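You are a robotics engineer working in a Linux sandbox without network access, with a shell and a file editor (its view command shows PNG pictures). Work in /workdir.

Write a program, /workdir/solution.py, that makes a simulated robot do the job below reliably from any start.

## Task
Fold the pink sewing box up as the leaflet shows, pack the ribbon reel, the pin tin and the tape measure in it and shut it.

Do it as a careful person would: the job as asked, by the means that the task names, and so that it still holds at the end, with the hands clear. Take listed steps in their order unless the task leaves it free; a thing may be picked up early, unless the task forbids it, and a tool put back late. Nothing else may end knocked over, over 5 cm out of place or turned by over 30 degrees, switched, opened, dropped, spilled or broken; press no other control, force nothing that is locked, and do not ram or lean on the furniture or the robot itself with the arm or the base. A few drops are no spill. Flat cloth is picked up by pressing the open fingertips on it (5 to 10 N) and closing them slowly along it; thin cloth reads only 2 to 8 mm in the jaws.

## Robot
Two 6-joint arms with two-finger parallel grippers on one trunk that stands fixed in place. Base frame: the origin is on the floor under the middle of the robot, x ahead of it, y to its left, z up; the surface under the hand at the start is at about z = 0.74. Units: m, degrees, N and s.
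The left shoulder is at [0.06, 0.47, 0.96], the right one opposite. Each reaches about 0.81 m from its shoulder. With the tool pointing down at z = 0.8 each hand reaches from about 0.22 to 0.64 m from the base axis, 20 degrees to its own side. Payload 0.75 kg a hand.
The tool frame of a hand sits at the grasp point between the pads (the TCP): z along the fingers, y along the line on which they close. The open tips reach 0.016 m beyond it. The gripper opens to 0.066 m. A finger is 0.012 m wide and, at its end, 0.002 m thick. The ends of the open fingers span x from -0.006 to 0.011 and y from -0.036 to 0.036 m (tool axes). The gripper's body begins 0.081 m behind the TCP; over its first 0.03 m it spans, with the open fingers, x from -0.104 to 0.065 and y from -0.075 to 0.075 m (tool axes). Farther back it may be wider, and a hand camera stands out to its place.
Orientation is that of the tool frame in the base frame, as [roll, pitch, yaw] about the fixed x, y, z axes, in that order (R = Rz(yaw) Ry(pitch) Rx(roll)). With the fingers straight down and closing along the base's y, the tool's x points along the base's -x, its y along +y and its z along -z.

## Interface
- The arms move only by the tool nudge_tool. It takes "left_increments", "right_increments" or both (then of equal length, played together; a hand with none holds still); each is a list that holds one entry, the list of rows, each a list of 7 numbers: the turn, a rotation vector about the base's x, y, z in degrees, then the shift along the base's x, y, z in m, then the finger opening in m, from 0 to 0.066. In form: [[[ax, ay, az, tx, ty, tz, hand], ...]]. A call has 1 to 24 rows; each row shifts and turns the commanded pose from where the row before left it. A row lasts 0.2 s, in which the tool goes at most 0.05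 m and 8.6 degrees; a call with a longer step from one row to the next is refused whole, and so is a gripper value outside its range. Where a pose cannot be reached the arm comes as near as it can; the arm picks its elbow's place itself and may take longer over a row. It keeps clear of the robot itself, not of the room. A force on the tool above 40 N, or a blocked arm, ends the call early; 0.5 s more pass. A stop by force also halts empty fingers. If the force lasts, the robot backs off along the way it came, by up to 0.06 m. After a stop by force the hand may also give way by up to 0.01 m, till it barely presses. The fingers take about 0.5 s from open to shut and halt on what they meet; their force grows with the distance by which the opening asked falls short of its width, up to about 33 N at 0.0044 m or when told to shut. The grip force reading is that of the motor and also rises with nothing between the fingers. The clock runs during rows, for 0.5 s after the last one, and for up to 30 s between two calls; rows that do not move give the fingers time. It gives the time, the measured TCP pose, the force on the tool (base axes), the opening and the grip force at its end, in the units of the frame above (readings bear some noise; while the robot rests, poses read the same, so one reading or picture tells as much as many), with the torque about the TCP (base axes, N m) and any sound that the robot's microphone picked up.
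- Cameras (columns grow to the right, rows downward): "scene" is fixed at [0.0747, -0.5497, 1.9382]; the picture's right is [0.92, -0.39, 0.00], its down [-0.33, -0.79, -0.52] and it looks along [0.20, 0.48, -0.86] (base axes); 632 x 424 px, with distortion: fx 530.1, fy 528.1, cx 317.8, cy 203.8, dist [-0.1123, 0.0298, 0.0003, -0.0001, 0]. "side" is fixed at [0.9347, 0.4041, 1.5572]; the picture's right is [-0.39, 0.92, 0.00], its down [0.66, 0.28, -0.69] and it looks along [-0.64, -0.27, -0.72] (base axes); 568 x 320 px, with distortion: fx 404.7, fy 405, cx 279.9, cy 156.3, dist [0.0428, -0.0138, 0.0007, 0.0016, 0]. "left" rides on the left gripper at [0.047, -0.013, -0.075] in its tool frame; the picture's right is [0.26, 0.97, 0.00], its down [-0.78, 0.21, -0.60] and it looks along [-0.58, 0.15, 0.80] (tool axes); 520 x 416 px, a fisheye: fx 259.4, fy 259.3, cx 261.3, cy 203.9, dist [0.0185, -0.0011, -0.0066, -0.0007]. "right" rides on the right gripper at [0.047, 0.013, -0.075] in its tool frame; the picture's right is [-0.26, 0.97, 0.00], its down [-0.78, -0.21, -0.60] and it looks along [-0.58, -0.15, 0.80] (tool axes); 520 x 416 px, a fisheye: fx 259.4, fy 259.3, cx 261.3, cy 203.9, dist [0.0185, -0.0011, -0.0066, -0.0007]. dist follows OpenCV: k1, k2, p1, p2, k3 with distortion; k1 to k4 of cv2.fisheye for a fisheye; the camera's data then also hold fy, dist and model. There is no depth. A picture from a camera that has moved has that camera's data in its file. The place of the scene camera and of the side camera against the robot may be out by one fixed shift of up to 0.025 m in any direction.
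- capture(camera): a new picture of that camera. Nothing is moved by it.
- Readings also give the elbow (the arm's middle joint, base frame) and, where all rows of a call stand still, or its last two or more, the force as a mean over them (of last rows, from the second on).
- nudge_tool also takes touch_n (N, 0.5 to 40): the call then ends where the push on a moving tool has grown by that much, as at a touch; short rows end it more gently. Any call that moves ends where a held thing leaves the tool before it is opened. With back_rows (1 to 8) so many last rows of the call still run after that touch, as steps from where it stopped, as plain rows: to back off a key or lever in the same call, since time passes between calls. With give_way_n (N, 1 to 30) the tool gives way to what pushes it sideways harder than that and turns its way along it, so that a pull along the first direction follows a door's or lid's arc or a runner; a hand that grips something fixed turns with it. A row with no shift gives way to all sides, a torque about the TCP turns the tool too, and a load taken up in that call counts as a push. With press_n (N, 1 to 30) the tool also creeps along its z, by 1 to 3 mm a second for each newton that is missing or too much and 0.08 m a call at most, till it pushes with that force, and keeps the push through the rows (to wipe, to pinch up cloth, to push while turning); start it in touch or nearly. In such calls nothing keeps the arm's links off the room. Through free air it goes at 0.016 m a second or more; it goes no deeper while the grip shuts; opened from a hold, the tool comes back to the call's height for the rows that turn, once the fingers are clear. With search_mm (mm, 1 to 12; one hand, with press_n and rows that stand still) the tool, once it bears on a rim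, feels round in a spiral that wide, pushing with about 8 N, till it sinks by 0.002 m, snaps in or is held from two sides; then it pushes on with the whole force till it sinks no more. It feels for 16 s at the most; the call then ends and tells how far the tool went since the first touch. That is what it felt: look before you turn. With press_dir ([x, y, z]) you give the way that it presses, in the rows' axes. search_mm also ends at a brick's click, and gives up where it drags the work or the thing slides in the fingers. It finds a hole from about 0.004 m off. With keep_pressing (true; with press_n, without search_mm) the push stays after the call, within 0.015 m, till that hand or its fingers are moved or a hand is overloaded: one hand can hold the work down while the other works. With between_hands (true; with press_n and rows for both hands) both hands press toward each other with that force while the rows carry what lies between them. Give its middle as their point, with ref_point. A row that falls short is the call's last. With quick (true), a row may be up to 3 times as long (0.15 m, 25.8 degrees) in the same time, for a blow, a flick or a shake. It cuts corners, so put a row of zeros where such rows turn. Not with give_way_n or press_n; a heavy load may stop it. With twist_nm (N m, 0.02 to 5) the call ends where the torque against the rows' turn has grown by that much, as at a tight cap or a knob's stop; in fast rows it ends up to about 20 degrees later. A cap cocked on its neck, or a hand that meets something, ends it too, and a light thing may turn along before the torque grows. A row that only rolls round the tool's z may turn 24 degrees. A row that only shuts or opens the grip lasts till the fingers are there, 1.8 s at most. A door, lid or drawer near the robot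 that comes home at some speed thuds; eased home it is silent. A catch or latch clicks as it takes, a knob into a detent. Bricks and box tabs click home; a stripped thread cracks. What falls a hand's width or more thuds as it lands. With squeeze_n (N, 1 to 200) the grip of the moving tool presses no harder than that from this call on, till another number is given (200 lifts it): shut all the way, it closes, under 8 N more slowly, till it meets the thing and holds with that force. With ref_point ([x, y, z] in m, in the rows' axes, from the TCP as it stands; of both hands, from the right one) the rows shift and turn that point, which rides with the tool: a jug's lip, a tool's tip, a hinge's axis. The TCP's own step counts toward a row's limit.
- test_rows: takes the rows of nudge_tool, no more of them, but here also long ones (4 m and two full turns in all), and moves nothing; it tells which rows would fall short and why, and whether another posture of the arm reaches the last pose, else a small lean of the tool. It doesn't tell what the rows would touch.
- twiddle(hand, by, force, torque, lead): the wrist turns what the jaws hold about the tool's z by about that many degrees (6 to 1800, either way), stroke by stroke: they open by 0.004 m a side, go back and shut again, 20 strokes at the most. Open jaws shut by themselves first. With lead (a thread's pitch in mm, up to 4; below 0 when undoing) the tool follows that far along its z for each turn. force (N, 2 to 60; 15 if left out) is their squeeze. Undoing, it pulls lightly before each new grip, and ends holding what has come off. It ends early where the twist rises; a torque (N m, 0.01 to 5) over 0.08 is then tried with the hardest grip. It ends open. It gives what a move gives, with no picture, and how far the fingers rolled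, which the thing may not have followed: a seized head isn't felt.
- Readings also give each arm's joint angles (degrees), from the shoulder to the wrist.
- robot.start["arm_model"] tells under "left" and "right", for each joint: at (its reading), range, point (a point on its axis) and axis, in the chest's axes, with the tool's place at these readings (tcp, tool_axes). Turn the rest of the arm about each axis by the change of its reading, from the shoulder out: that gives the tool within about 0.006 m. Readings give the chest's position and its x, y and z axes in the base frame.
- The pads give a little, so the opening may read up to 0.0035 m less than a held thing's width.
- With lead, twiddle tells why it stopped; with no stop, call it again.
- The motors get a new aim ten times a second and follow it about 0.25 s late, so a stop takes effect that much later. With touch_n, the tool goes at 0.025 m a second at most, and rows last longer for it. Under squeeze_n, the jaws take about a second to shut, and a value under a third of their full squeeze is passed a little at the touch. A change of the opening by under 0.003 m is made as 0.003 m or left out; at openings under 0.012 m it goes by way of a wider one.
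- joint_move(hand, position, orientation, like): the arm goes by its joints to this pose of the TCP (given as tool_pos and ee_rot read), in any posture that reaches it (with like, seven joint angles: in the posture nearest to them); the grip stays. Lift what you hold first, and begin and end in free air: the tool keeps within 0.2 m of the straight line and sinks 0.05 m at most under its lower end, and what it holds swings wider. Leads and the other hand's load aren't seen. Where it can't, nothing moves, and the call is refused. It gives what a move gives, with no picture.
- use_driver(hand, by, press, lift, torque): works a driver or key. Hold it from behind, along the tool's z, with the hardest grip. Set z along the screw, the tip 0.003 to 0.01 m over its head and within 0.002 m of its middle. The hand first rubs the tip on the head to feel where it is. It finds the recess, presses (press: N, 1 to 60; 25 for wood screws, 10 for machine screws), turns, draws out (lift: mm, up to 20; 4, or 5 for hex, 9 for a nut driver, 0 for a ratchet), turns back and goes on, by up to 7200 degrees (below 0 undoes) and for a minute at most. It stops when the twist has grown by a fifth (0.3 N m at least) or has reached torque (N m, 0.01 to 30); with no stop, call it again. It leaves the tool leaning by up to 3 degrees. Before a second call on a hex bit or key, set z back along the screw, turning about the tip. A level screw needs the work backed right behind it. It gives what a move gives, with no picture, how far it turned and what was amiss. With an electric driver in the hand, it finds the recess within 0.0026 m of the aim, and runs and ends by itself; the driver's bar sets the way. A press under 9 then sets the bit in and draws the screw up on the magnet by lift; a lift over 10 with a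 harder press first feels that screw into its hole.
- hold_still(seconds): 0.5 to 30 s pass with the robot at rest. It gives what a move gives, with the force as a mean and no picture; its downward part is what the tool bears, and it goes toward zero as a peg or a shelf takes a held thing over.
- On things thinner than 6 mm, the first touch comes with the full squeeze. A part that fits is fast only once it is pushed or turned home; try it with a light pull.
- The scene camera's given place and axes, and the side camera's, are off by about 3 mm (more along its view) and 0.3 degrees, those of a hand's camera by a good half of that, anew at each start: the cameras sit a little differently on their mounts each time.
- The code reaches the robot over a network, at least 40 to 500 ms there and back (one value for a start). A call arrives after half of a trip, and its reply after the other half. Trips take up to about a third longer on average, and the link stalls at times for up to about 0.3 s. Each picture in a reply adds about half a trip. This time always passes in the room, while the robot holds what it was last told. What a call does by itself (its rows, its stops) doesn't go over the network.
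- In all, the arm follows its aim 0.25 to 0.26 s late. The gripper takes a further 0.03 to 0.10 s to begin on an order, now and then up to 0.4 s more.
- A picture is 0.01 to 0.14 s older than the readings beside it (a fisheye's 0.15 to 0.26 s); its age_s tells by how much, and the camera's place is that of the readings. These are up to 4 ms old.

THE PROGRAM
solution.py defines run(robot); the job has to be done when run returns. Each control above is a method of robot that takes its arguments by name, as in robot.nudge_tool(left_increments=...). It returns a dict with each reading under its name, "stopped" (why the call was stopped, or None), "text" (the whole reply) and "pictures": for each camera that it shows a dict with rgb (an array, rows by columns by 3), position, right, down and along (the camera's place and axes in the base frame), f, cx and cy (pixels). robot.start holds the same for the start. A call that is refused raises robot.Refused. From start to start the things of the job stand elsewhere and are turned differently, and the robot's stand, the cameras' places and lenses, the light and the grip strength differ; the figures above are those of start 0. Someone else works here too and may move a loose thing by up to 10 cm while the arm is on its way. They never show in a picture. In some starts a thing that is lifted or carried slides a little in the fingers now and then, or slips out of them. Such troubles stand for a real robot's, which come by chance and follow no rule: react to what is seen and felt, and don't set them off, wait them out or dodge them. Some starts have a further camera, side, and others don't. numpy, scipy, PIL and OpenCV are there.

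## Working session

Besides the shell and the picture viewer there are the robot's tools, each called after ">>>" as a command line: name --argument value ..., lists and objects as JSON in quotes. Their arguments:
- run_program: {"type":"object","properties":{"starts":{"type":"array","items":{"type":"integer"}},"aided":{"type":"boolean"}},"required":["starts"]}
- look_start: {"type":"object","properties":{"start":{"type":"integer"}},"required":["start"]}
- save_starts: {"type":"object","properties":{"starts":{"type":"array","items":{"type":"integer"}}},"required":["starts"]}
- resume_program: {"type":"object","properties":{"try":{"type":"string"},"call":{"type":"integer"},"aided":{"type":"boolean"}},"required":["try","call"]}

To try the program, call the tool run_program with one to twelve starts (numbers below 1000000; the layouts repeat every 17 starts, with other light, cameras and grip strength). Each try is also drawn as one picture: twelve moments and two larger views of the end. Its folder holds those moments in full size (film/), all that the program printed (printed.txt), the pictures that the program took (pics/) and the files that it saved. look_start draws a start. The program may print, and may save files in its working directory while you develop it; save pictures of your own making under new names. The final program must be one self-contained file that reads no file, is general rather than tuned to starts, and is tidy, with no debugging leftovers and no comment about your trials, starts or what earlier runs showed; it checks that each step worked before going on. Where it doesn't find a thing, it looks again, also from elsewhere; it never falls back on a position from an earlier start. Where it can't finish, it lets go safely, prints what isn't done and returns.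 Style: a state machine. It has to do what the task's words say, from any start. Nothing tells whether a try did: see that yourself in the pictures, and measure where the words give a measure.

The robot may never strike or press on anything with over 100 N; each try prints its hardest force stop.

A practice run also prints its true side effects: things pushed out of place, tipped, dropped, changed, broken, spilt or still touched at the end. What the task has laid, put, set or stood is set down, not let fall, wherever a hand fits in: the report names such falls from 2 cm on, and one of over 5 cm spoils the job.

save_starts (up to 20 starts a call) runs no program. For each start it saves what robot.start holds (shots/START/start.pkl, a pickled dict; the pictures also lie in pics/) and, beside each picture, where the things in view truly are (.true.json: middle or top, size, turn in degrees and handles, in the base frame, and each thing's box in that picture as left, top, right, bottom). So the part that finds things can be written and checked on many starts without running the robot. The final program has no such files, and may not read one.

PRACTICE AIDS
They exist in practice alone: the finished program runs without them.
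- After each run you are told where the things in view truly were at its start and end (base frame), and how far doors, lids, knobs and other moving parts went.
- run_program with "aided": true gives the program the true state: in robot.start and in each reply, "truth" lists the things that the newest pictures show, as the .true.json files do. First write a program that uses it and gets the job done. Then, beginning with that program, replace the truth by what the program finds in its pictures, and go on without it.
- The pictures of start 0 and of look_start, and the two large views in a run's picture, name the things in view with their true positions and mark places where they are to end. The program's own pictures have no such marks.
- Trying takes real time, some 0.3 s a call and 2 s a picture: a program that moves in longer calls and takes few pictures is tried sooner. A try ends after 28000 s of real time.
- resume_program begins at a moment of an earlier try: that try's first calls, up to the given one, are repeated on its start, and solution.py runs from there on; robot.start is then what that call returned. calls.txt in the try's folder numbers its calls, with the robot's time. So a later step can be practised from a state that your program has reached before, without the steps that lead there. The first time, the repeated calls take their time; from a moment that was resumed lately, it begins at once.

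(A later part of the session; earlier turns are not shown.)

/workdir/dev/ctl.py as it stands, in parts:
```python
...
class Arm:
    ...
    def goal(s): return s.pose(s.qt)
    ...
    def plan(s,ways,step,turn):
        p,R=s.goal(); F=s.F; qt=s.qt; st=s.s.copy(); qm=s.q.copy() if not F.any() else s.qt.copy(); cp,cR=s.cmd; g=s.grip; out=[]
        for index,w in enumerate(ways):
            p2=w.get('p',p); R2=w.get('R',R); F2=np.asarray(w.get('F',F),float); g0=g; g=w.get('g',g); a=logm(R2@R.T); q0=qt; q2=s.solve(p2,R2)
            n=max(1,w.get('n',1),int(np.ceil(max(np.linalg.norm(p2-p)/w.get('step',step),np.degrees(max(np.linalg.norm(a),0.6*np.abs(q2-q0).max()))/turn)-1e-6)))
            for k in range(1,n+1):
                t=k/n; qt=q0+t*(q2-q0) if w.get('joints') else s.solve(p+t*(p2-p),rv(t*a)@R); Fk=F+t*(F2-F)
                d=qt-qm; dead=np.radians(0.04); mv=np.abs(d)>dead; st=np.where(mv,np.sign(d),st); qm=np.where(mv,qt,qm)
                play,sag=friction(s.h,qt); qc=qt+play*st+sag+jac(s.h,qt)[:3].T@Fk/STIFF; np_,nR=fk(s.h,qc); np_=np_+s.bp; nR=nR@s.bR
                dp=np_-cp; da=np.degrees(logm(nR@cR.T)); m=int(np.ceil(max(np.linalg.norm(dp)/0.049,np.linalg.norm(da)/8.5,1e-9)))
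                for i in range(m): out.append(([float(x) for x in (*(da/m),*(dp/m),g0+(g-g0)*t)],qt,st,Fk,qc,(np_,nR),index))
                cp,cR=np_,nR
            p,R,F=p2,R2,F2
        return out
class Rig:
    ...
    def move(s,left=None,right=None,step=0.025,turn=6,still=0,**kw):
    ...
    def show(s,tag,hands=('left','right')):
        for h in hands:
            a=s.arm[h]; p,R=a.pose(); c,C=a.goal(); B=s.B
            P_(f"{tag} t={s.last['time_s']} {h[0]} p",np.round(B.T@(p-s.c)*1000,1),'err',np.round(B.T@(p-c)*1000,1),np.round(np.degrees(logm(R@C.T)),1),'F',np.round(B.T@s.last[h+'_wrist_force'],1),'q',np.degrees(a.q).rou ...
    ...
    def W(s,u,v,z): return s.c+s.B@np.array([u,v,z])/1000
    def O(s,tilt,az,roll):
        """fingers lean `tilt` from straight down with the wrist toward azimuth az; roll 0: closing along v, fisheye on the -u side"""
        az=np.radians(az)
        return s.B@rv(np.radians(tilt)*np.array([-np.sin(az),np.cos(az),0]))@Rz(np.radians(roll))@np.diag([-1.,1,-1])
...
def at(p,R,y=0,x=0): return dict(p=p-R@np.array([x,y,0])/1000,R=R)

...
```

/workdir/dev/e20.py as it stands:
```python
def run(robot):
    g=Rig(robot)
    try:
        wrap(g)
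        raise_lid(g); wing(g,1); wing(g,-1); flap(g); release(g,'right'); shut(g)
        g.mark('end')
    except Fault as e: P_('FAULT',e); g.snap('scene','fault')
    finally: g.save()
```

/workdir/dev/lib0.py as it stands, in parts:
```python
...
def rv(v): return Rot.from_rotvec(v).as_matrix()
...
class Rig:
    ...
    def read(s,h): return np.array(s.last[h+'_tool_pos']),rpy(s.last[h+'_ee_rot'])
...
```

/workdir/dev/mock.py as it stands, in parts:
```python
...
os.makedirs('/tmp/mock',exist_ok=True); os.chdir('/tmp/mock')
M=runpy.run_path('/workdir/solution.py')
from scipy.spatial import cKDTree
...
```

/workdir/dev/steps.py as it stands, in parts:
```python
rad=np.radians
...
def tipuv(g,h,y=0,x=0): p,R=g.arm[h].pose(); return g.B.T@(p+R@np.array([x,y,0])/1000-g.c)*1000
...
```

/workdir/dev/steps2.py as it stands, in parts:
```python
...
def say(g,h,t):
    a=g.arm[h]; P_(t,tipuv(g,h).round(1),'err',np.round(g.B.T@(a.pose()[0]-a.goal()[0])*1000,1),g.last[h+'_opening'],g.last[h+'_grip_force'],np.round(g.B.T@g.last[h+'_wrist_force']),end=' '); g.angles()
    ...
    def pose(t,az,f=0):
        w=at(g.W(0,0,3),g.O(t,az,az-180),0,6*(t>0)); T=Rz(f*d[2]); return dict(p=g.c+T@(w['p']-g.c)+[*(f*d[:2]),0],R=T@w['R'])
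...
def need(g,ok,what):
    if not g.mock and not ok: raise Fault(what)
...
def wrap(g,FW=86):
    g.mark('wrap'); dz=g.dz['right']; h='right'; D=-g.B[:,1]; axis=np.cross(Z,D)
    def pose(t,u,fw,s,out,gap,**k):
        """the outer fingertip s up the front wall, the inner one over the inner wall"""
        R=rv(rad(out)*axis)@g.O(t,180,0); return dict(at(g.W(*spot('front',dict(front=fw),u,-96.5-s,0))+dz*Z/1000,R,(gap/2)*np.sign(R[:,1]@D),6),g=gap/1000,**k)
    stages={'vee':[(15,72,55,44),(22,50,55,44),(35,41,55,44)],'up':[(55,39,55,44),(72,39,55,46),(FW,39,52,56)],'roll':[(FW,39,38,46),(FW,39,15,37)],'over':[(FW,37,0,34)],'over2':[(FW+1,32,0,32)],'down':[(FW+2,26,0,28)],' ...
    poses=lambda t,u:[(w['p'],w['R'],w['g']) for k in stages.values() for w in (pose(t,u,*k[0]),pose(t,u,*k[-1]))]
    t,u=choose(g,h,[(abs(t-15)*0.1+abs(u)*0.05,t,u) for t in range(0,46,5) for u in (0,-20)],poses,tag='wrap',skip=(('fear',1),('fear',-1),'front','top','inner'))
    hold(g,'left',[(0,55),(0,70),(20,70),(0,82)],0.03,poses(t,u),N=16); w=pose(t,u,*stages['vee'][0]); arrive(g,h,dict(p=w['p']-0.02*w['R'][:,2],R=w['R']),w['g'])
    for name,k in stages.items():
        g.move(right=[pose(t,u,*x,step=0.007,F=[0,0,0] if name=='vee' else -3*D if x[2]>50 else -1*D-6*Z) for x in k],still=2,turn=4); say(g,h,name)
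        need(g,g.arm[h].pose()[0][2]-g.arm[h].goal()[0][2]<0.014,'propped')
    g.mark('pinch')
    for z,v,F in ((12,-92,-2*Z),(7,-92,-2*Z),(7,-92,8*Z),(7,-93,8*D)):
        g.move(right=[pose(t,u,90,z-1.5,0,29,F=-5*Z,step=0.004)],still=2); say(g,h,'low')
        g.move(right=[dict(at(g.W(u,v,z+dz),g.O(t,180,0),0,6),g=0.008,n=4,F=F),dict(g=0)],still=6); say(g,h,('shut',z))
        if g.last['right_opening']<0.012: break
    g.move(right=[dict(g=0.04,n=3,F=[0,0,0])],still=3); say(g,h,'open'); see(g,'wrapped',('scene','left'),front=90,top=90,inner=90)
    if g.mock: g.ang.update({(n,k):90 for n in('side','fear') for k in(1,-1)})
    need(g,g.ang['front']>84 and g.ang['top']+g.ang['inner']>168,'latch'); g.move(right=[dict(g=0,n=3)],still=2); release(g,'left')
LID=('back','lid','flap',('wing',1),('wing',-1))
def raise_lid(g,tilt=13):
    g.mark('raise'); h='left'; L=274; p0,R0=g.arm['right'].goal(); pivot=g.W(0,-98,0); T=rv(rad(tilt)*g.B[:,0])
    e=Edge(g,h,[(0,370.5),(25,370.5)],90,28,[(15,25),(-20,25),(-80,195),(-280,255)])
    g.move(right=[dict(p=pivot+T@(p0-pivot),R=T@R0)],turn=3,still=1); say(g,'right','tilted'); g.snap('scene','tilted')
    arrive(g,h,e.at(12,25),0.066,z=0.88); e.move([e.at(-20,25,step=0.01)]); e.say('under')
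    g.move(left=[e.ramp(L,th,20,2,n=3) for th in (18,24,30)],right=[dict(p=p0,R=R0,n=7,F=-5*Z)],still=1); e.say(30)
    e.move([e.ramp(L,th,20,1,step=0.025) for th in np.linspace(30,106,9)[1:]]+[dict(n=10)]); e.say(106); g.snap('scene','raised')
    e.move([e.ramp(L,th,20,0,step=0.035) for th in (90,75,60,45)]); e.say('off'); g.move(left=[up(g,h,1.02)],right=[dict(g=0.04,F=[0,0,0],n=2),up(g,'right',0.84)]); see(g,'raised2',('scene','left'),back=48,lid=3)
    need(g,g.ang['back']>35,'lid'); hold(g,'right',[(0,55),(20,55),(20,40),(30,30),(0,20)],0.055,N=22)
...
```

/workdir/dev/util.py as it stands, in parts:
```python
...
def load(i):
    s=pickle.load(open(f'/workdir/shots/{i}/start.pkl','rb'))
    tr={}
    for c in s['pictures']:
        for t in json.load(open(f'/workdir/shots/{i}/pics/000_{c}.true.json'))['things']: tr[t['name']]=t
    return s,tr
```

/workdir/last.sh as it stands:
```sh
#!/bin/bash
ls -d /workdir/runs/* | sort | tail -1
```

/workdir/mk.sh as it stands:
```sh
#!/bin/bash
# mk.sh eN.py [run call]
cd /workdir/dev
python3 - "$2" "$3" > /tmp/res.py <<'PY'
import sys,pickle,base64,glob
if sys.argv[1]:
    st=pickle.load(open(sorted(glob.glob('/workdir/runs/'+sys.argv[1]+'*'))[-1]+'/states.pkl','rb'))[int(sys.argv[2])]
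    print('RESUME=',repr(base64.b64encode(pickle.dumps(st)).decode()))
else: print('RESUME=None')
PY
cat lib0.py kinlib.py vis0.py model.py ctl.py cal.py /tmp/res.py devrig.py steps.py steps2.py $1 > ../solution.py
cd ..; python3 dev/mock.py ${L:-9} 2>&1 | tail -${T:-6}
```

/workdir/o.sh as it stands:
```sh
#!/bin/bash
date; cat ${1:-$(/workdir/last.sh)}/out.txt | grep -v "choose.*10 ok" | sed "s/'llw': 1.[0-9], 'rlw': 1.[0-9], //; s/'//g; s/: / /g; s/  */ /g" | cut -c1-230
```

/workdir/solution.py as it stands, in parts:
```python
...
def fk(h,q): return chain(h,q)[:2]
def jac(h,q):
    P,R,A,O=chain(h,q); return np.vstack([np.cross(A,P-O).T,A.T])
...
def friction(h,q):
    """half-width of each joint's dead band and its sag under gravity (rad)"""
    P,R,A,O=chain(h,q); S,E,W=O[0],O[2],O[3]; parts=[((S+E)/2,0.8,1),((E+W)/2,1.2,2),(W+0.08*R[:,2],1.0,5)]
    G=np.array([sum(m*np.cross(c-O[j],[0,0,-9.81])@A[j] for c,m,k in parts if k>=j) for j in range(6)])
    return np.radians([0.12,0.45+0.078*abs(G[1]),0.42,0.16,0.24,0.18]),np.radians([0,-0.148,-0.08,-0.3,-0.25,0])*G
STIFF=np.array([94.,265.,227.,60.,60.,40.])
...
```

>>> resume_program --try "030_start15" --call 219 --aided true

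```text
start 15: the program ran to its end; ended at 559 s after 41 calls; force stops 0; side effects: none; picture: runs/032_start15/film.png
truly, at the start (base frame, m): pink sewing box middle [0.404, 0.082, 0.741], turned -2.0 degrees; ribbon reel middle [0.492, -0.251, 0.753], turned -86.0 degrees; pink sewing box inside top [0.404, 0.084, 0.743], turned -2.0 degrees; pin tin middle [0.409, -0.272, 0.753], turned -72.0 degrees; tape measure middle [0.328, -0.295, 0.753], turned -66.0 degrees; pink sewing box left side middle [0.287, 0.086, 0.741], turned to 0.0 degrees (shut 90.0, open 0.0); notions tray middle [0.409, -0.272, 0.744], turned -76.0 degrees; pink sewing box left front ear middle [0.283, -0.037, 0.741], turned to -0.0 degrees (shut 90.0, open 0.0); pink sewing box front wall middle [0.399, -0.039, 0.741], turned to -0.0 degrees (shut 90.0, open 0.0); pink sewing box wall top middle [0.399, -0.067, 0.741], turned to -0.0 degrees (shut 90.0, open 0.0); pink sewing box left back ear middle [0.292, 0.206, 0.741], turned to 0.0 degrees (shut 90.0, open 0.0); pink sewing box inner wall middle [0.398, -0.095, 0.741], turned to 0.0 degrees (shut 90.0, open 0.0); pink sewing box back wall middle [0.408, 0.203, 0.741], turned to -0.0 degrees (shut 90.0, open 0.0); pink sewing box right side middle [0.52, 0.078, 0.741], turned to 0.0 degrees (shut 90.0, open 0.0); pink sewing box right front ear middle [0.515, -0.044, 0.741], turned to -0.0 degrees (shut 90.0, open 0.0); black test lead middle [0.717, -0.45, 0.758]
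truly, at the end (base frame, m): pink sewing box middle [0.41, 0.074, 0.742], turned 8.0 degrees; ribbon reel middle [0.492, -0.251, 0.753], turned -86.0 degrees; pink sewing box inside top [0.41, 0.075, 0.743], turned 8.0 degrees; pin tin middle [0.409, -0.272, 0.753], turned -72.0 degrees; tape measure middle [0.328, -0.295, 0.753], turned -66.0 degrees; pink sewing box wall top middle [0.423, -0.019, 0.791], turned to 79.5 degrees (shut 90.0, open 0.0); pink sewing box inner wall middle [0.423, -0.015, 0.768], turned to 99.6 degrees (shut 90.0, open 0.0); pink sewing box front wall middle [0.424, -0.022, 0.766], turned to 89.5 degrees (shut 90.0, open 0.0); pink sewing box left front ear middle [0.361, -0.028, 0.767], turned to 89.6 degrees (shut 90.0, open 0.0); pink sewing box right front ear middle [0.485, -0.011, 0.766], turned to 89.6 degrees (shut 90.0, open 0.0); pink sewing box left side middle [0.319, 0.061, 0.766], turned to 88.7 degrees (shut 90.0, open 0.0); pink sewing box right side middle [0.501, 0.086, 0.766], turned to 89.7 degrees (shut 90.0, open 0.0); pink sewing box left back ear middle [0.333, 0.163, 0.767], turned to 78.3 degrees (shut 90.0, open 0.0); pink sewing box right back ear middle [0.462, 0.185, 0.766], turned to 66.9 degrees (shut 90.0, open 0.0); pink sewing box back wall middle [0.394, 0.194, 0.742], turned to -0.2 degrees (shut 90.0, open 0.0); notions tray middle [0.409, -0.272, 0.744], turned -76.0 degrees
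truly, parts that move: pink sewing box left side turns from 90 (shut) to 0 (open) degrees: 0 at the start, 0 to 90.2 on the way, 88.7 at the end; pink sewing box left front ear turns from 90 (shut) to 0 (open) degrees: -0 at the start, -0 to 93.4 on the way, 89.6 at the end; pink sewing box front wall turns from 90 (shut) to 0 (open) degrees: -0 at the start, -0 to 90.5 on the way, 89.5 at the end; pink sewing box wall top turns from 90 (shut) to 0 (open) degrees: -0 at the start, -0 to 98.1 on the way, 79.5 at the end; pink sewing box left back ear turns from 90 (shut) to 0 (open) degrees: 0 at the start, 0 to 78.5 on the way, 78.3 at the end; pink sewing box inner wall turns from 90 (shut) to 0 (open) degrees: 0 at the start, 0 to 106.7 on the way, 99.6 at the end; pink sewing box back wall turns from 90 (shut) to 0 (open) degrees: -0 at the start, -2.3 to 2.7 on the way, -0.2 at the end; pink sewing box right side turns from 90 (shut) to 0 (open) degrees: 0 at the start, 0 to 90.3 on the way, 89.7 at the end
```

```bash
cd /workdir; ./o.sh
```

```text
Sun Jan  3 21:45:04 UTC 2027
== call 219 wrap
 choose hold left [ 0. 70. 24. 136.7] 6 sing
hold t=489.0 l p [ 4.8 64.7 9.5] err [ 0.8 -1.6 0.9] [ 0.1 -0.2 -0.2] F [-0.8 0.1 14.9] q [ 48 32 112 -21 16 37] o 0.0296
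vee [ 9.2 -122.5 46.6] err [ 3.4 -2.9 2.7] 0.0429 0.0 [-1. -4. -6.] {ls 82.0, lfe 85.2, fw 68.0, wt 53.7, lbe 78.5, iw 5.4, rs 79.1, rfe 84.0, rbe 67.1} [0.395, 0.066, 0.741] 8.0 0
up [ 4.7 -84.7 61.1] err [-1.1 -0. -3.4] 0.0569 1.8 [-1. -6. -8.] {ls 82.0, lfe 93.4, fw 88.8, wt 47.1, lbe 78.5, iw 5.5, rs 79.2, rfe 96.0, rbe 67.1} [0.395, 0.067, 0.741] 8.0 0
roll [ 4.8 -86.4 44.9] err [-1. -3.2 -2.9] 0.0367 1.9 [ -8. -10. 6.] {ls 89.2, lfe 90.0, fw 85.2, wt 90.2, lbe 78.5, iw 13.7, rs 89.1, rfe 89.3, rbe 67.1} [0.395, 0.067, 0.741] 8.0 0
over [ 4.9 -85.3 39.6] err [-0.9 -1.7 -1.5] 0.0334 1.5 [-11. -14. 9.] {ls 90.2, lfe 89.8, fw 88.0, wt 97.8, lbe 78.5, iw 22.0, rs 90.2, rfe 89.8, rbe 67.1} [0.395, 0.067, 0.741] 8.0 0
over2 [ 5.6 -85.1 36.8] err [-0.1 -1.4 0.6] 0.0325 5.1 [ 1. 0. 10.] {ls 90.2, lfe 90.0, fw 88.3, wt 97.8, lbe 78.5, iw 27.5, rs 90.3, rfe 89.7, rbe 67.1} [0.395, 0.067, 0.741] 8.0 0
 TEXT [stopped in row 3 (right hand) the held thing left the tool; the commanded pose is now the measured one]
 STOP stopped in row 3 (right hand) the held thing left the tool; the commanded pose is now the measured one
down [ 6.1 -86.3 31.4] err [ 0.3 -1.4 1.3] 0.0283 4.3 [-10. -17. 1.] {ls 90.2, lfe 89.6, fw 89.3, wt 97.4, lbe 78.5, iw 40.7, rs 90.3, rfe 89.6, rbe 67.1} [0.395, 0.067, 0.742] 8.0 0
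down2 [ 9.3 -83.9 30.7] err [ 3.6 0.6 10.5] 0.0289 5.8 [-4. -8. 7.] {ls 90.2, lfe 89.6, fw 90.1, wt 97.4, lbe 78.5, iw 40.2, rs 90.3, rfe 89.6, rbe 67.1} [0.396, 0.069, 0.741] 9.0 0
== call 233 pinch
low [ 10.5 -83.8 28.4] err [ 4.7 -0.3 13.7] 0.0285 4.8 [ -8. -12. 11.] {ls 90.2, lfe 90.0, fw 90.5, wt 98.1, lbe 78.5, iw 42.4, rs 90.3, rfe 90.0, rbe 67.1} [0.396, 0.069, 0.741] 9.0 0
(shut, 12) [ 9.8 -85.9 28.1] err [ 4. 6.1 13.4] 0.0177 27.3 [11. 13. -4.] {ls 90.2, lfe 89.5, fw 88.7, wt 96.3, lbe 78.5, iw 63.1, rs 90.2, rfe 89.5, rbe 67.1} [0.395, 0.072, 0.742] 9.0 0
low [ 9. -83. 19.3] err [3.2 0.5 9.5] 0.0291 1.1 [-10. -12. 5.] {ls 90.0, lfe 89.5, fw 88.5, wt 96.4, lbe 78.4, iw 53.5, rs 90.1, rfe 89.5, rbe 67.1} [0.396, 0.07, 0.742] 9.0 0
(shut, 7) [ 8.5 -85.2 21.6] err [ 2.7 6.8 11.9] 0.0179 22.5 [12. 15. -6.] {ls 89.3, lfe 89.5, fw 88.6, wt 85.5, lbe 78.4, iw 78.9, bw 0.6, rs 90.1, rfe 89.5, rbe 67.1} [0.395, 0.073, 0.743] 8.0 1
low [ 8.2 -83.6 18.2] err [ 2.4 -0.1 8.5] 0.0293 1.6 [ -9. -11. 5.] {ls 89.2, lfe 89.5, fw 88.0, wt 86.2, lbe 78.4, iw 65.5, rs 89.9, rfe 89.5, rbe 67.0} [0.395, 0.07, 0.741] 8.0 0
(shut, 7) [ 12.2 -84.3 27.9] err [ 6.5 7.7 18.1] 0.0121 27.5 [ 2. 3. -8.] {ls 89.1, lfe 89.6, fw 89.3, wt 71.5, lbe 78.4, iw 102.0, bw 2.7, rs 89.8, rfe 89.6, rbe 67.0} [0.396, 0.076, 0.746] 9.0 3
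low [ 6.1 -82.9 14.9] err [0.3 0.6 5.2] 0.0293 0.0 [-10. -12. 2.] {ls 89.1, lfe 89.6, fw 89.3, wt 71.4, lbe 78.4, iw 102.2, rs 89.8, rfe 89.6, rbe 67.0} [0.396, 0.076, 0.742] 9.0 0
(shut, 7) [ 18.9 -109.4 17.7] err [ 13.1 -16.4 8. ] 0.0085 24.5 [12. 13. -6.] {ls 88.5, lfe 89.6, fw 89.8, wt 73.6, lbe 78.3, iw 106.7, bw 0.6, rs 89.8, rfe 89.6, rbe 67.0} [0.414, 0.056, 0.744] 7.0 1
open [ 10.2 -93.7 20.8] err [ 4.4 -0.7 11.1] 0.0404 0.1 [ 2. 2. -5.] {ls 88.6, lfe 89.6, fw 89.6, wt 77.8, lbe 78.3, iw 101.2, rs 89.8, rfe 89.6, rbe 67.0} [0.413, 0.056, 0.742] 7.0 0
 see wrapped {ls 88.6, lfe 89.6, fw 89.6, wt 77.9, lbe 78.3, iw 101.1, rs 89.8, rfe 89.6, rbe 67.0} [0.413, 0.056, 0.742] 7.0 0
== call 246 raise
tilted [ -7. -77.5 25.2] err [ 3.2 4.9 11.6] 0.0085 30.4 [10. 13. -6.] {ls 88.7, lfe 89.6, fw 89.6, wt 79.0, lbe 78.3, iw 101.4, bw -2.3, rs 89.7, rfe 89.6, ld -1.2, rbe 66.9} [0.409, 0.076, 0.765] 8.0 13
under [-18.2 24. ] dz 0 F [-7. 4. 5.] {ls 88.7, lfe 89.6, fw 89.7, wt 77.9, lbe 78.3, iw 102.5, bw -2.3, rs 89.7, rfe 89.6, ld -8.7, rbe 66.9} [0.409, 0.076, 0.763] 8.0 12
30 [-48.8 120.6] dz 0 F [-1. 0. -8.] {ls 88.7, lfe 89.6, fw 89.6, wt 79.2, lbe 78.3, iw 101.3, bw -2.3, rs 89.7, rfe 89.6, rbe 66.9} [0.411, 0.074, 0.742] 8.0 0
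106 [-361.2 246. ] dz 0 F [-6. 12. -4.] {ls 88.7, lfe 89.6, fw 89.6, wt 79.2, lbe 78.3, iw 101.2, rs 89.7, rfe 89.6, rbe 66.9} [0.41, 0.074, 0.742] 8.0 0
off [-89.7 177.9] dz 0 F [ 9. -4. 0.] {ls 88.7, lfe 89.6, fw 89.6, wt 79.2, lbe 78.3, iw 101.2, rs 89.7, rfe 89.6, rbe 66.9} [0.41, 0.074, 0.742] 8.0 0
 see raised2 {ls 88.7, lfe 89.6, fw 89.5, wt 79.5, lbe 78.3, iw 99.6, rs 89.7, rfe 89.6, rbe 66.9} [0.41, 0.074, 0.742] 8.0 0
FAULT lid
```

```bash
cd /workdir/dev; python3 - <<'EOF'
s=open('ctl.py').read()
s=s.replace("qm=s.q.copy() if not F.any() else s.qt.copy()","qm=s.q.copy() if not F.any() or ways[0].get('track') else s.qt.copy()")
open('ctl.py','w').write(s)
s=open('steps2.py').read()
s=s.replace("'over':[(FW,37,0,34)],'over2':[(FW+1,32,0,32)],'down':[(FW+2,26,0,28)],'down2':[(90,16,0,27)]}","'over':[(FW,37,2,34),(FW+1,30,2,32)],'down':[(FW+3,20,2,30),(90,7,2,30)]}")
s=s.replace("need(g,g.arm[h].pose()[0][2]-g.arm[h].goal()[0][2]<0.014,'propped')","need(g,name!='over' or g.arm[h].pose()[0][2]-g.arm[h].goal()[0][2]<0.014,'propped')")
a=s.index("    for z,v,F in ((12"); b=s.index("    g.move(right=[dict(g=0.04,n=3,F=[0,0,0])],still=3)")
s=s[:a]+"""    for it in range(5):
        if it: g.move(right=[dict(g=0.03,n=2),pose(t,u,90,7,2,30,F=-3*Z,step=0.004)],still=1)
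        for k in range(3):
            e=tipuv(g,h,0,6)[2]-dz-8.5; say(g,h,'low')
            if e<2.5: break
            g.move(right=[dict(track=True,F=-(4+3*k)*Z)],still=2)
        z=tipuv(g,h,0,6)[2]
        def mid(v,out): return at(g.W(u,v,z),rv(rad(out)*axis)@g.O(t,180,0),0,6)
        g.move(right=[dict(mid(-90,2),g=0.012,n=3,F=[0,0,0]),dict(g=0)],still=4); say(g,h,'shut'); g.show('',[h])
        if g.last['right_opening']<0.0098: break
        if g.last['right_opening']>0.0135: g.move(right=[mid(-91,9)],turn=2,still=3); say(g,h,'rolled'); g.show('',[h])
"""+s[b:]
s=s.replace("def raise_lid(g,tilt=13):","def raise_lid(g,tilt=7.5):").replace("90,28,[(15,25),(-20,25),","90,36,[(15,22),(-26,22),").replace("e.at(12,25),0.066,z=0.88); e.move([e.at(-20,25,step=0.01)])","e.at(14,22),0.066,z=0.88); e.move([e.at(-26,22,step=0.01)])")
s=s.replace("p0,R0=g.arm['right'].goal(); pivot","p0,R0=g.arm['right'].pose(); pivot")
open('steps2.py','w').write(s)
EOF
cd ..; L=15 T=40 ./mk.sh e20.py 030 219;  grep choose /tmp/mock/out.txt
```

```text
[(7, 'box', 'hold')]
start 15 calls 74 time 675.8
  choose wrap right [15  0] 10 ok
  choose hold left [ 20.   70.   18.  121.7] 7 box
  choose edge left [  0.  370.5  36.   20.    1. ] 10 ok
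  choose hold right [   0.    55.    36.  -114.3] 8 box
  choose wing left [18 -1] 10 ok
  choose vee left [20 -1] 10 ok
  choose wing left [12 -1] 10 ok
  choose vee left [14 -1] 10 ok
  choose flap left [ 0 -1 25] 10 ok
  choose vee left [-1] 10 ok
  choose push left [ 20  25 110] 10 ok
  choose stop right [ 0 36  0] 10 ok
```

>>> resume_program --try "030_start15" --call 219 --aided true

```text
start 15: the program ran to its end; ended at 548 s after 36 calls; force stops 0; side effects: none; picture: runs/033_start15/film.png
truly, at the start (base frame, m): pink sewing box middle [0.404, 0.082, 0.741], turned -2.0 degrees; ribbon reel middle [0.492, -0.251, 0.753], turned -86.0 degrees; pink sewing box inside top [0.404, 0.084, 0.743], turned -2.0 degrees; pin tin middle [0.409, -0.272, 0.753], turned -72.0 degrees; tape measure middle [0.328, -0.295, 0.753], turned -66.0 degrees; pink sewing box left side middle [0.287, 0.086, 0.741], turned to 0.0 degrees (shut 90.0, open 0.0); notions tray middle [0.409, -0.272, 0.744], turned -76.0 degrees; pink sewing box left front ear middle [0.283, -0.037, 0.741], turned to -0.0 degrees (shut 90.0, open 0.0); pink sewing box front wall middle [0.399, -0.039, 0.741], turned to -0.0 degrees (shut 90.0, open 0.0); pink sewing box wall top middle [0.399, -0.067, 0.741], turned to -0.0 degrees (shut 90.0, open 0.0); pink sewing box left back ear middle [0.292, 0.206, 0.741], turned to 0.0 degrees (shut 90.0, open 0.0); pink sewing box inner wall middle [0.398, -0.095, 0.741], turned to 0.0 degrees (shut 90.0, open 0.0); pink sewing box back wall middle [0.408, 0.203, 0.741], turned to -0.0 degrees (shut 90.0, open 0.0); pink sewing box right side middle [0.52, 0.078, 0.741], turned to 0.0 degrees (shut 90.0, open 0.0);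 pink sewing box right front ear middle [0.515, -0.044, 0.741], turned to -0.0 degrees (shut 90.0, open 0.0); black test lead middle [0.717, -0.45, 0.758]
truly, at the end (base frame, m): pink sewing box middle [0.404, 0.077, 0.742], turned 8.0 degrees; ribbon reel middle [0.492, -0.251, 0.753], turned -86.0 degrees; pink sewing box inside top [0.404, 0.079, 0.743], turned 8.0 degrees; pin tin middle [0.409, -0.272, 0.753], turned -72.0 degrees; tape measure middle [0.328, -0.295, 0.753], turned -66.0 degrees; pink sewing box wall top middle [0.418, -0.015, 0.791], turned to 80.4 degrees (shut 90.0, open 0.0); pink sewing box inner wall middle [0.417, -0.012, 0.768], turned to 98.6 degrees (shut 90.0, open 0.0); pink sewing box front wall middle [0.418, -0.019, 0.766], turned to 89.5 degrees (shut 90.0, open 0.0); pink sewing box left front ear middle [0.356, -0.024, 0.767], turned to 89.6 degrees (shut 90.0, open 0.0); pink sewing box right front ear middle [0.48, -0.006, 0.767], turned to 89.6 degrees (shut 90.0, open 0.0); pink sewing box left side middle [0.313, 0.064, 0.767], turned to 88.9 degrees (shut 90.0, open 0.0); pink sewing box right side middle [0.495, 0.091, 0.767], turned to 88.8 degrees (shut 90.0, open 0.0); pink sewing box lid flap middle [0.355, 0.406, 0.822], turned to 1.3 degrees (shut 90.0, open 0.0); pink sewing box left back ear middle [0.325, 0.165, 0.767], turned to 78.4 degrees (shut 90.0, open 0.0); pink sewing box right back ear middle [0.455, 0.19, 0.767], turned to 67.6 degrees (shut 90.0, open 0.0); pink sewing box back wall middle [0.386, 0.197, 0.742], turned to -1.0 degrees (shut 90.0, open 0.0)
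truly, parts that move: pink sewing box left side turns from 90 (shut) to 0 (open) degrees: 0 at the start, 0 to 90.2 on the way, 88.9 at the end; pink sewing box left front ear turns from 90 (shut) to 0 (open) degrees: -0 at the start, -0 to 91 on the way, 89.6 at the end; pink sewing box front wall turns from 90 (shut) to 0 (open) degrees: -0 at the start, -0 to 90.5 on the way, 89.5 at the end; pink sewing box wall top turns from 90 (shut) to 0 (open) degrees: -0 at the start, -0 to 97.8 on the way, 80.4 at the end; pink sewing box left back ear turns from 90 (shut) to 0 (open) degrees: 0 at the start, 0 to 78.5 on the way, 78.4 at the end; pink sewing box inner wall turns from 90 (shut) to 0 (open) degrees: 0 at the start, 0 to 106.2 on the way, 98.6 at the end; pink sewing box back wall turns from 90 (shut) to 0 (open) degrees: -0 at the start, -4.7 to 2.7 on the way, -1 at the end; pink sewing box right side turns from 90 (shut) to 0 (open) degrees: 0 at the start, 0 to 90.6 on the way, 88.8 at the end
```

```bash
cd /workdir; ./o.sh
```

```text
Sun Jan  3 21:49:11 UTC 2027
== call 219 wrap
 choose hold left [ 20. 70. 18. 121.7] 7 box
hold t=487.6 l p [24.3 65.9 8.7] err [1.3 0.7 0.9] [-0.3 -0.3 0.5] F [ 4.6 -5.1 16.4] q [ 43 34 104 5 25 -7] o 0.0302
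vee [ 8.7 -121.8 45.7] err [ 2.9 -2.2 1.8] 0.0429 0.0 [-2. -3. -6.] {ls 82.0, lfe 85.1, fw 67.8, wt 55.7, lbe 78.5, iw 5.5, rs 79.1, rfe 84.0, rbe 67.1} [0.394, 0.067, 0.741] 8.0 0
up [ 4.1 -85.2 62.1] err [-1.7 -0.5 -2.4] 0.0568 1.3 [-0. -6. -7.] {ls 81.9, lfe 91.0, fw 86.9, wt 47.8, lbe 78.5, iw 5.5, rs 79.1, rfe 93.5, rbe 67.1} [0.394, 0.067, 0.741] 8.0 0
roll [ 4.3 -84.9 45.4] err [-1.5 -1.7 -2.4] 0.038 0.9 [ -8. -10. 6.] {ls 89.0, lfe 90.5, fw 85.2, wt 89.4, lbe 78.5, iw 12.8, rs 89.6, rfe 94.7, rbe 67.1} [0.394, 0.067, 0.741] 8.0 0
over [ 4. -84.7 35.2] err [-1.7 -1.1 0.5] 0.0321 0.1 [-3. -4. 9.] {ls 90.2, lfe 89.8, fw 88.0, wt 97.8, lbe 78.5, iw 29.7, rs 90.6, rfe 89.5, rbe 67.1} [0.394, 0.067, 0.741] 8.0 0
 TEXT [stopped in row 6 (right hand) the held thing left the tool; the commanded pose is now the measured one]
 STOP stopped in row 6 (right hand) the held thing left the tool; the commanded pose is now the measured one
down [ 2.8 -84.2 9.7] err [-3. -1.1 -2.1] 0.0306 4.4 [-3. -5. -2.] {ls 90.2, lfe 89.5, fw 88.6, wt 96.7, lbe 78.5, iw 56.2, bw 0.9, rs 90.6, rfe 89.5, rbe 67.1} [0.395, 0.068, 0.743] 8.0 1
== call 231 pinch
low [ 2.8 -84.2 9.7] err [-3. -1.1 -2.1] 0.0306 4.4 [-3. -5. -2.] {ls 90.2, lfe 89.5, fw 88.6, wt 96.7, lbe 78.5, iw 56.2, bw 0.9, rs 90.6, rfe 89.5, rbe 67.1} [0.395, 0.068, 0.743] 8.0 1
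shut [ 9.7 -89.6 16.3] err [3.9 0.5 6.6] 0.013 22.0 [ 6. 5. -9.] {ls 89.4, lfe 89.6, fw 89.4, wt 70.9, lbe 78.5, iw 103.4, bw 2.7, rs 90.4, rfe 89.6, rbe 67.1} [0.399, 0.071, 0.746] 10.0 3
 t=510.8 r p [ 9.7 -89.6 16.3] err [3.9 0.5 6.6] [ 0.2 -0.7 0.6] F [ 5.7 4.9 -8.6] q [ 56 48 72 -11 45 56] o 0.013
low [ 8.6 -81.4 20.1] err [2.8 1.7 8.3] 0.0298 0.3 [-10. -12. 3.] {ls 89.3, lfe 89.6, fw 89.4, wt 70.8, lbe 78.5, iw 103.5, rs 90.4, rfe 89.6, rbe 67.1} [0.399, 0.072, 0.742] 10.0 0
low [ 8.7 -81.4 20. ] err [2.9 1.7 8.3] 0.0298 0.0 [-5. -5. 3.] {ls 89.3, lfe 89.6, fw 89.4, wt 70.9, lbe 78.5, iw 103.3, rs 90.4, rfe 89.6, rbe 67.1} [0.399, 0.072, 0.742] 10.0 0
low [ 4.5 -84.5 12.9] err [-1.3 -1.5 1.1] 0.0298 0.1 [-1. -0. 4.] {ls 89.3, lfe 89.6, fw 89.4, wt 70.9, lbe 78.5, iw 103.1, rs 90.4, rfe 89.6, rbe 67.1} [0.399, 0.072, 0.742] 10.0 0
shut [ 7.8 -86.3 19.7] err [2. 3.7 6.7] 0.0088 27.4 [11. 15. -8.] {ls 88.7, lfe 89.6, fw 89.8, wt 74.1, lbe 78.4, iw 106.2, bw 1.7, rs 90.4, rfe 89.6, rbe 67.0} [0.401, 0.077, 0.745] 10.0 2
 t=517.1 r p [ 7.8 -86.3 19.7] err [2. 3.7 6.7] [ 0.4 -0.8 0.9] F [11.4 15.1 -8.4] q [ 56 48 72 -11 45 55] o 0.0088
open [ 8.8 -86. 20.9] err [3. 4. 7.9] 0.0396 0.1 [-0. -0. 1.] {ls 88.7, lfe 89.6, fw 89.6, wt 76.9, lbe 78.4, iw 102.0, rs 90.4, rfe 89.6, rbe 67.0} [0.401, 0.076, 0.742] 10.0 0
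 see wrapped {ls 88.7, lfe 89.6, fw 89.6, wt 76.9, lbe 78.4, iw 102.0, rs 90.4, rfe 89.6, rbe 67.0} [0.401, 0.076, 0.742] 10.0 0
== call 241 raise
tilted [ 0.4 -94. 31.2] err [ 4.5 4.5 10.6] 0.0085 30.2 [12. 12. -5.] {ls 88.7, lfe 89.6, fw 89.6, wt 79.2, lbe 78.4, iw 101.3, bw -2.4, rs 89.9, rfe 89.6, ld -1.2, rbe 67.0} [0.406, 0.08, 0.768] 9.0 9
under [-24.8 21.8] dz 0 F [-3. 2. -7.] {ls 88.7, lfe 89.6, fw 89.6, wt 79.1, lbe 78.4, iw 101.3, bw -2.4, rs 89.9, rfe 89.6, ld -3.4, rbe 67.0} [0.406, 0.08, 0.768] 9.0 9
 TEXT [heard click, click]
30 [-49.7 122.2] dz 0 F [-0. 0. -8.] {ls 88.9, lfe 90.0, fw 90.5, wt 80.6, lbe 78.4, iw 99.9, bw -2.4, rs 88.8, rfe 90.0, ld 15.5, llw 1.3, lf 2.1, rlw 1.3, rbe 67.0} [0.405, 0.077, 0.755] 8.0 4
106 [-363.1 247.5] dz 0 F [-6. 10. -3.] {ls 88.9, lfe 89.6, fw 89.6, wt 80.5, lbe 78.4, iw 99.9, bw -4.7, rs 88.8, rfe 89.6, ld 15.5, llw 1.3, lf 2.1, rlw 1.3, rbe 67.6} [0.404, 0.077, 0.751] 8.0 2
off [-93. 179.9] dz 0 F [ 1. -2. 3.] {ls 88.9, lfe 89.6, fw 89.6, wt 80.5, lbe 78.4, iw 99.9, bw -4.7, rs 88.8, rfe 89.6, ld 25.1, llw 1.3, lf 1.3, rlw 1.3, rbe 67.6} [0.404, 0.077, 0.75] 8.0 2
 see raised2 {ls 88.9, lfe 89.6, fw 89.5, wt 80.4, lbe 78.4, iw 98.6, bw -1.0, rs 88.8, rfe 89.6, ld 25.1, llw 1.3, lf 1.3, rlw 1.3, rbe 67.6} [0.404, 0.077, 0.742] 8.0 0
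FAULT lid
```

```bash
cd /workdir; cat > dev/an13.py <<'EOF'
import runpy,pickle,sys,os,numpy as np
os.makedirs('/tmp/mock',exist_ok=True); os.chdir('/tmp/mock')
M=runpy.run_path('/workdir/solution.py'); globals().update(M)
S=pickle.load(open(sys.argv[1]+'/states.pkl','rb'))
for n,s in S.items():
    o=f'{n} '
    for h in ('left','right'):
        a=s['arm'][h]; play,sag=friction(h,a['q']); p,R=fk(h,a['q']+play*a['s']+sag+jac(h,a['q'])[:3].T@a['F']/STIFF)
        o+=f"| bp {np.round(a['bp']*1000,1)} res {np.round((a['cmd'][0]-p)*1000,1)} s {a['s'].astype(int)} "
    print(o.replace('  ',' '))
EOF
python3 dev/an13.py /workdir/runs/033_start15; cat runs/033_start15/calls.txt | tail -32 | cut -c1-200
```

```text
219 | bp [-0.3 -1.6 -9.4] res [ 1.8  0.8 -10.8] s [ 1 -1 -1 1 1 1] | bp [-3.  1.9 -6.3] res [-2.8 1.1 -6.5] s [-1 1 -1 1 -1 -1] 
220 | bp [-0.3 -1.6 -9.4] res [ -0.3 -0.6 -10. ] s [-1 1 1 1 -1 -1] | bp [-3.  1.9 -6.3] res [-2.6 1.2 -6.5] s [-1 1 -1 1 -1 -1] 
221 | bp [ -0.3 -0.6 -10. ] res [ -1.7 -1.2 -13.8] s [-1 1 1 1 -1 -1] | bp [-3.  1.9 -6.3] res [-2.6 1.2 -6.5] s [-1 1 -1 1 -1 -1] 
222 | bp [ -0.3 -0.6 -10. ] res [ -1.4 -1.5 -10.7] s [-1 1 1 1 -1 -1] | bp [-3.  1.9 -6.3] res [-2.6 1.2 -6.5] s [-1 1 -1 1 -1 -1] 
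223 | bp [ -0.3 -0.6 -10. ] res [ -1.3 -1.7 -10.7] s [-1 1 1 1 -1 -1] | bp [-3.  1.9 -6.3] res [-1.6 1.7 -5.3] s [ 1 1 -1 1 1 -1] 
224 | bp [ -0.3 -0.6 -10. ] res [ -1.3 -1.7 -10.7] s [-1 1 1 1 -1 -1] | bp [-1.6 1.7 -5.3] res [-0.5 1.1 -5. ] s [-1 1 -1 -1 1 1] 
225 | bp [ -0.3 -0.6 -10. ] res [ -1.3 -1.7 -10.7] s [-1 1 1 1 -1 -1] | bp [-0.5 1.1 -5. ] res [-0.2 1.4 -4.6] s [-1 1 1 1 1 -1] 
226 | bp [ -0.3 -0.6 -10. ] res [ -1.3 -1.8 -10.6] s [-1 1 1 1 -1 -1] | bp [-0.5 1.1 -5. ] res [-3.5 3.1 -7. ] s [ 1 -1 -1 -1 -1 1] 
227 | bp [ -0.3 -0.6 -10. ] res [ -1.2 -2. -10.7] s [-1 1 1 1 -1 -1] | bp [-0.5 1.1 -5. ] res [ 0.8 1.8 -2.5] s [ 1 -1 -1 -1 -1 1] 
228 | bp [ -0.3 -0.6 -10. ] res [ -1.1 -2.1 -10.7] s [-1 1 1 1 -1 -1] | bp [-0.5 1.1 -5. ] res [ 0.6 2.9 -2.7] s [ 1 1 -1 -1 1 1] 
229 | bp [ -0.3 -0.6 -10. ] res [ -1.1 -2.1 -10.7] s [-1 1 1 1 -1 -1] | bp [-0.5 1.1 -5. ] res [ 1.1 2.6 -5.5] s [ 1 1 1 -1 -1 1] 
231 | bp [ -0.3 -0.6 -10. ] res [ -1.5 -2.4 -11.2] s [-1 1 1 1 -1 -1] | bp [0. 0. 0.] res [2.6 1.3 2.3] s [-1 -1 -1 -1 1 1] 
232 | bp [ -0.3 -0.6 -10. ] res [ -3.7 -4.1 -12. ] s [-1 1 1 1 -1 -1] | bp [0. 0. 0.] res [-3.5 -0.6 -6.8] s [-1 -1 1 -1 -1 -1] 
233 | bp [ -0.3 -0.6 -10. ] res [ -2.4 -3.1 -12. ] s [-1 1 1 1 -1 -1] | bp [0. 0. 0.] res [-2.4 -1.7 -8.4] s [ 1 1 -1 1 1 1] 
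234 | bp [ -0.3 -0.6 -10. ] res [ -2.4 -3.1 -12. ] s [-1 1 1 1 -1 -1] | bp [0. 0. 0.] res [-2.4 -1.8 -8.3] s [ 1 1 -1 -1 1 -1] 
235 | bp [ -0.3 -0.6 -10. ] res [ -2.4 -3.1 -12. ] s [-1 1 1 1 -1 -1] | bp [0. 0. 0.] res [ 1.  1.6 -1.2] s [ 1 1 1 1 -1 -1] 
236 | bp [ -0.3 -0.6 -10. ] res [ -2.3 -2.8 -12.1] s [-1 1 1 1 -1 -1] | bp [0. 0. 0.] res [-1. -3.5 -7. ] s [-1 -1 1 -1 -1 -1] 
237 | bp [ -0.3 -0.6 -10. ] res [ -2.3 -2.8 -12.1] s [-1 1 1 1 -1 -1] | bp [0. 0. 0.] res [-2.2 -4.1 -8.1] s [-1 1 1 1 -1 1] 
240 | bp [ -0.3 -0.6 -10. ] res [ -2.2 -2.8 -12.1] s [-1 1 1 1 -1 -1] | bp [0. 0. 0.] res [-1. -2.2 -7.6] s [-1 1 1 1 1 -1] 
241 | bp [ -0.3 -0.6 -10. ] res [-17.2 11.7 -37.5] s [-1 -1 -1 -1 1 1] | bp [0. 0. 0.] res [-1.1 -2.2 -7.6] s [-1 1 1 1 1 -1] 
242 | bp [ -0.3 -0.6 -10. ] res [-17.  11.4 -37.9] s [-1 -1 -1 -1 1 1] | bp [0. 0. 0.] res [ -2.9 -4.5 -11. ] s [-1 -1 1 1 -1 -1] 
244 | bp [ -0.3 -0.6 -10. ] res [-15.7 13.1 -37.5] s [-1 1 1 1 1 -1] | bp [0. 0. 0.] res [ -3.2 -4.2 -11. ] s [-1 -1 1 1 -1 -1] 
245 | bp [-15.7 13.1 -37.5] res [-15.4 13.8 -37.8] s [-1 1 -1 -1 1 -1] | bp [0. 0. 0.] res [ -3.2 -4.2 -11. ] s [-1 -1 1 1 -1 -1] 
246 | bp [-15.4 13.8 -37.8] res [-16.7 12.3 -37.7] s [ 1 -1 -1 1 -1 -1] | bp [0. 0. 0.] res [ -3.2 -4.2 -11. ] s [-1 -1 1 1 -1 -1] 
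247 | bp [-15.4 13.8 -37.8] res [-15.  14.9 -37.9] s [ 1 -1 -1 -1 1 1] | bp [0. 0. 0.] res [-1.8 -0.2 -5.9] s [ 1 1 -1 -1 1 1] 
249 | bp [-15.4 13.8 -37.8] res [-14.8 15.6 -36.7] s [ 1 1 -1 -1 1 1] | bp [0. 0. 0.] res [-0.9 -0.9 -5.3] s [ 1 1 -1 -1 1 1] 
251 | bp [-15.4 13.8 -37.8] res [-16.  14.6 -38.6] s [-1 1 1 1 1 -1] | bp [0. 0. 0.] res [-0.8 -1. -5.3] s [ 1 1 -1 -1 1 1] 
252 | bp [-15.4 13.8 -37.8] res [-15.8 12. -37.1] s [-1 -1 -1 -1 1 1] | bp [0. 0. 0.] res [ -3.7 -4.7 -14.3] s [ 1 -1 -1 1 1 -1] 
224 492.3 s nudge_tool
225 493.3 s nudge_tool
226 496.1 s nudge_tool
227 498.6 s nudge_tool
228 503.0 s nudge_tool
229 505.1 s nudge_tool
230 507.1 s nudge_tool
231 508.5 s nudge_tool
232 510.8 s nudge_tool
233 512.4 s nudge_tool
234 513.6 s nudge_tool
235 514.8 s nudge_tool
236 517.1 s nudge_tool
237 519.1 s nudge_tool
238 519.2 s capture
239 519.4 s capture
240 521.5 s nudge_tool
241 524.1 s nudge_tool
242 525.5 s nudge_tool
243 525.6 s capture
244 529.7 s nudge_tool
245 530.7 s nudge_tool
246 532.4 s nudge_tool
247 535.0 s nudge_tool
248 540.5 s nudge_tool
249 541.9 s nudge_tool
250 542.0 s capture
251 545.3 s nudge_tool
252 547.2 s nudge_tool
253 547.5 s capture
254 547.6 s capture
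255 547.8 s capture
```

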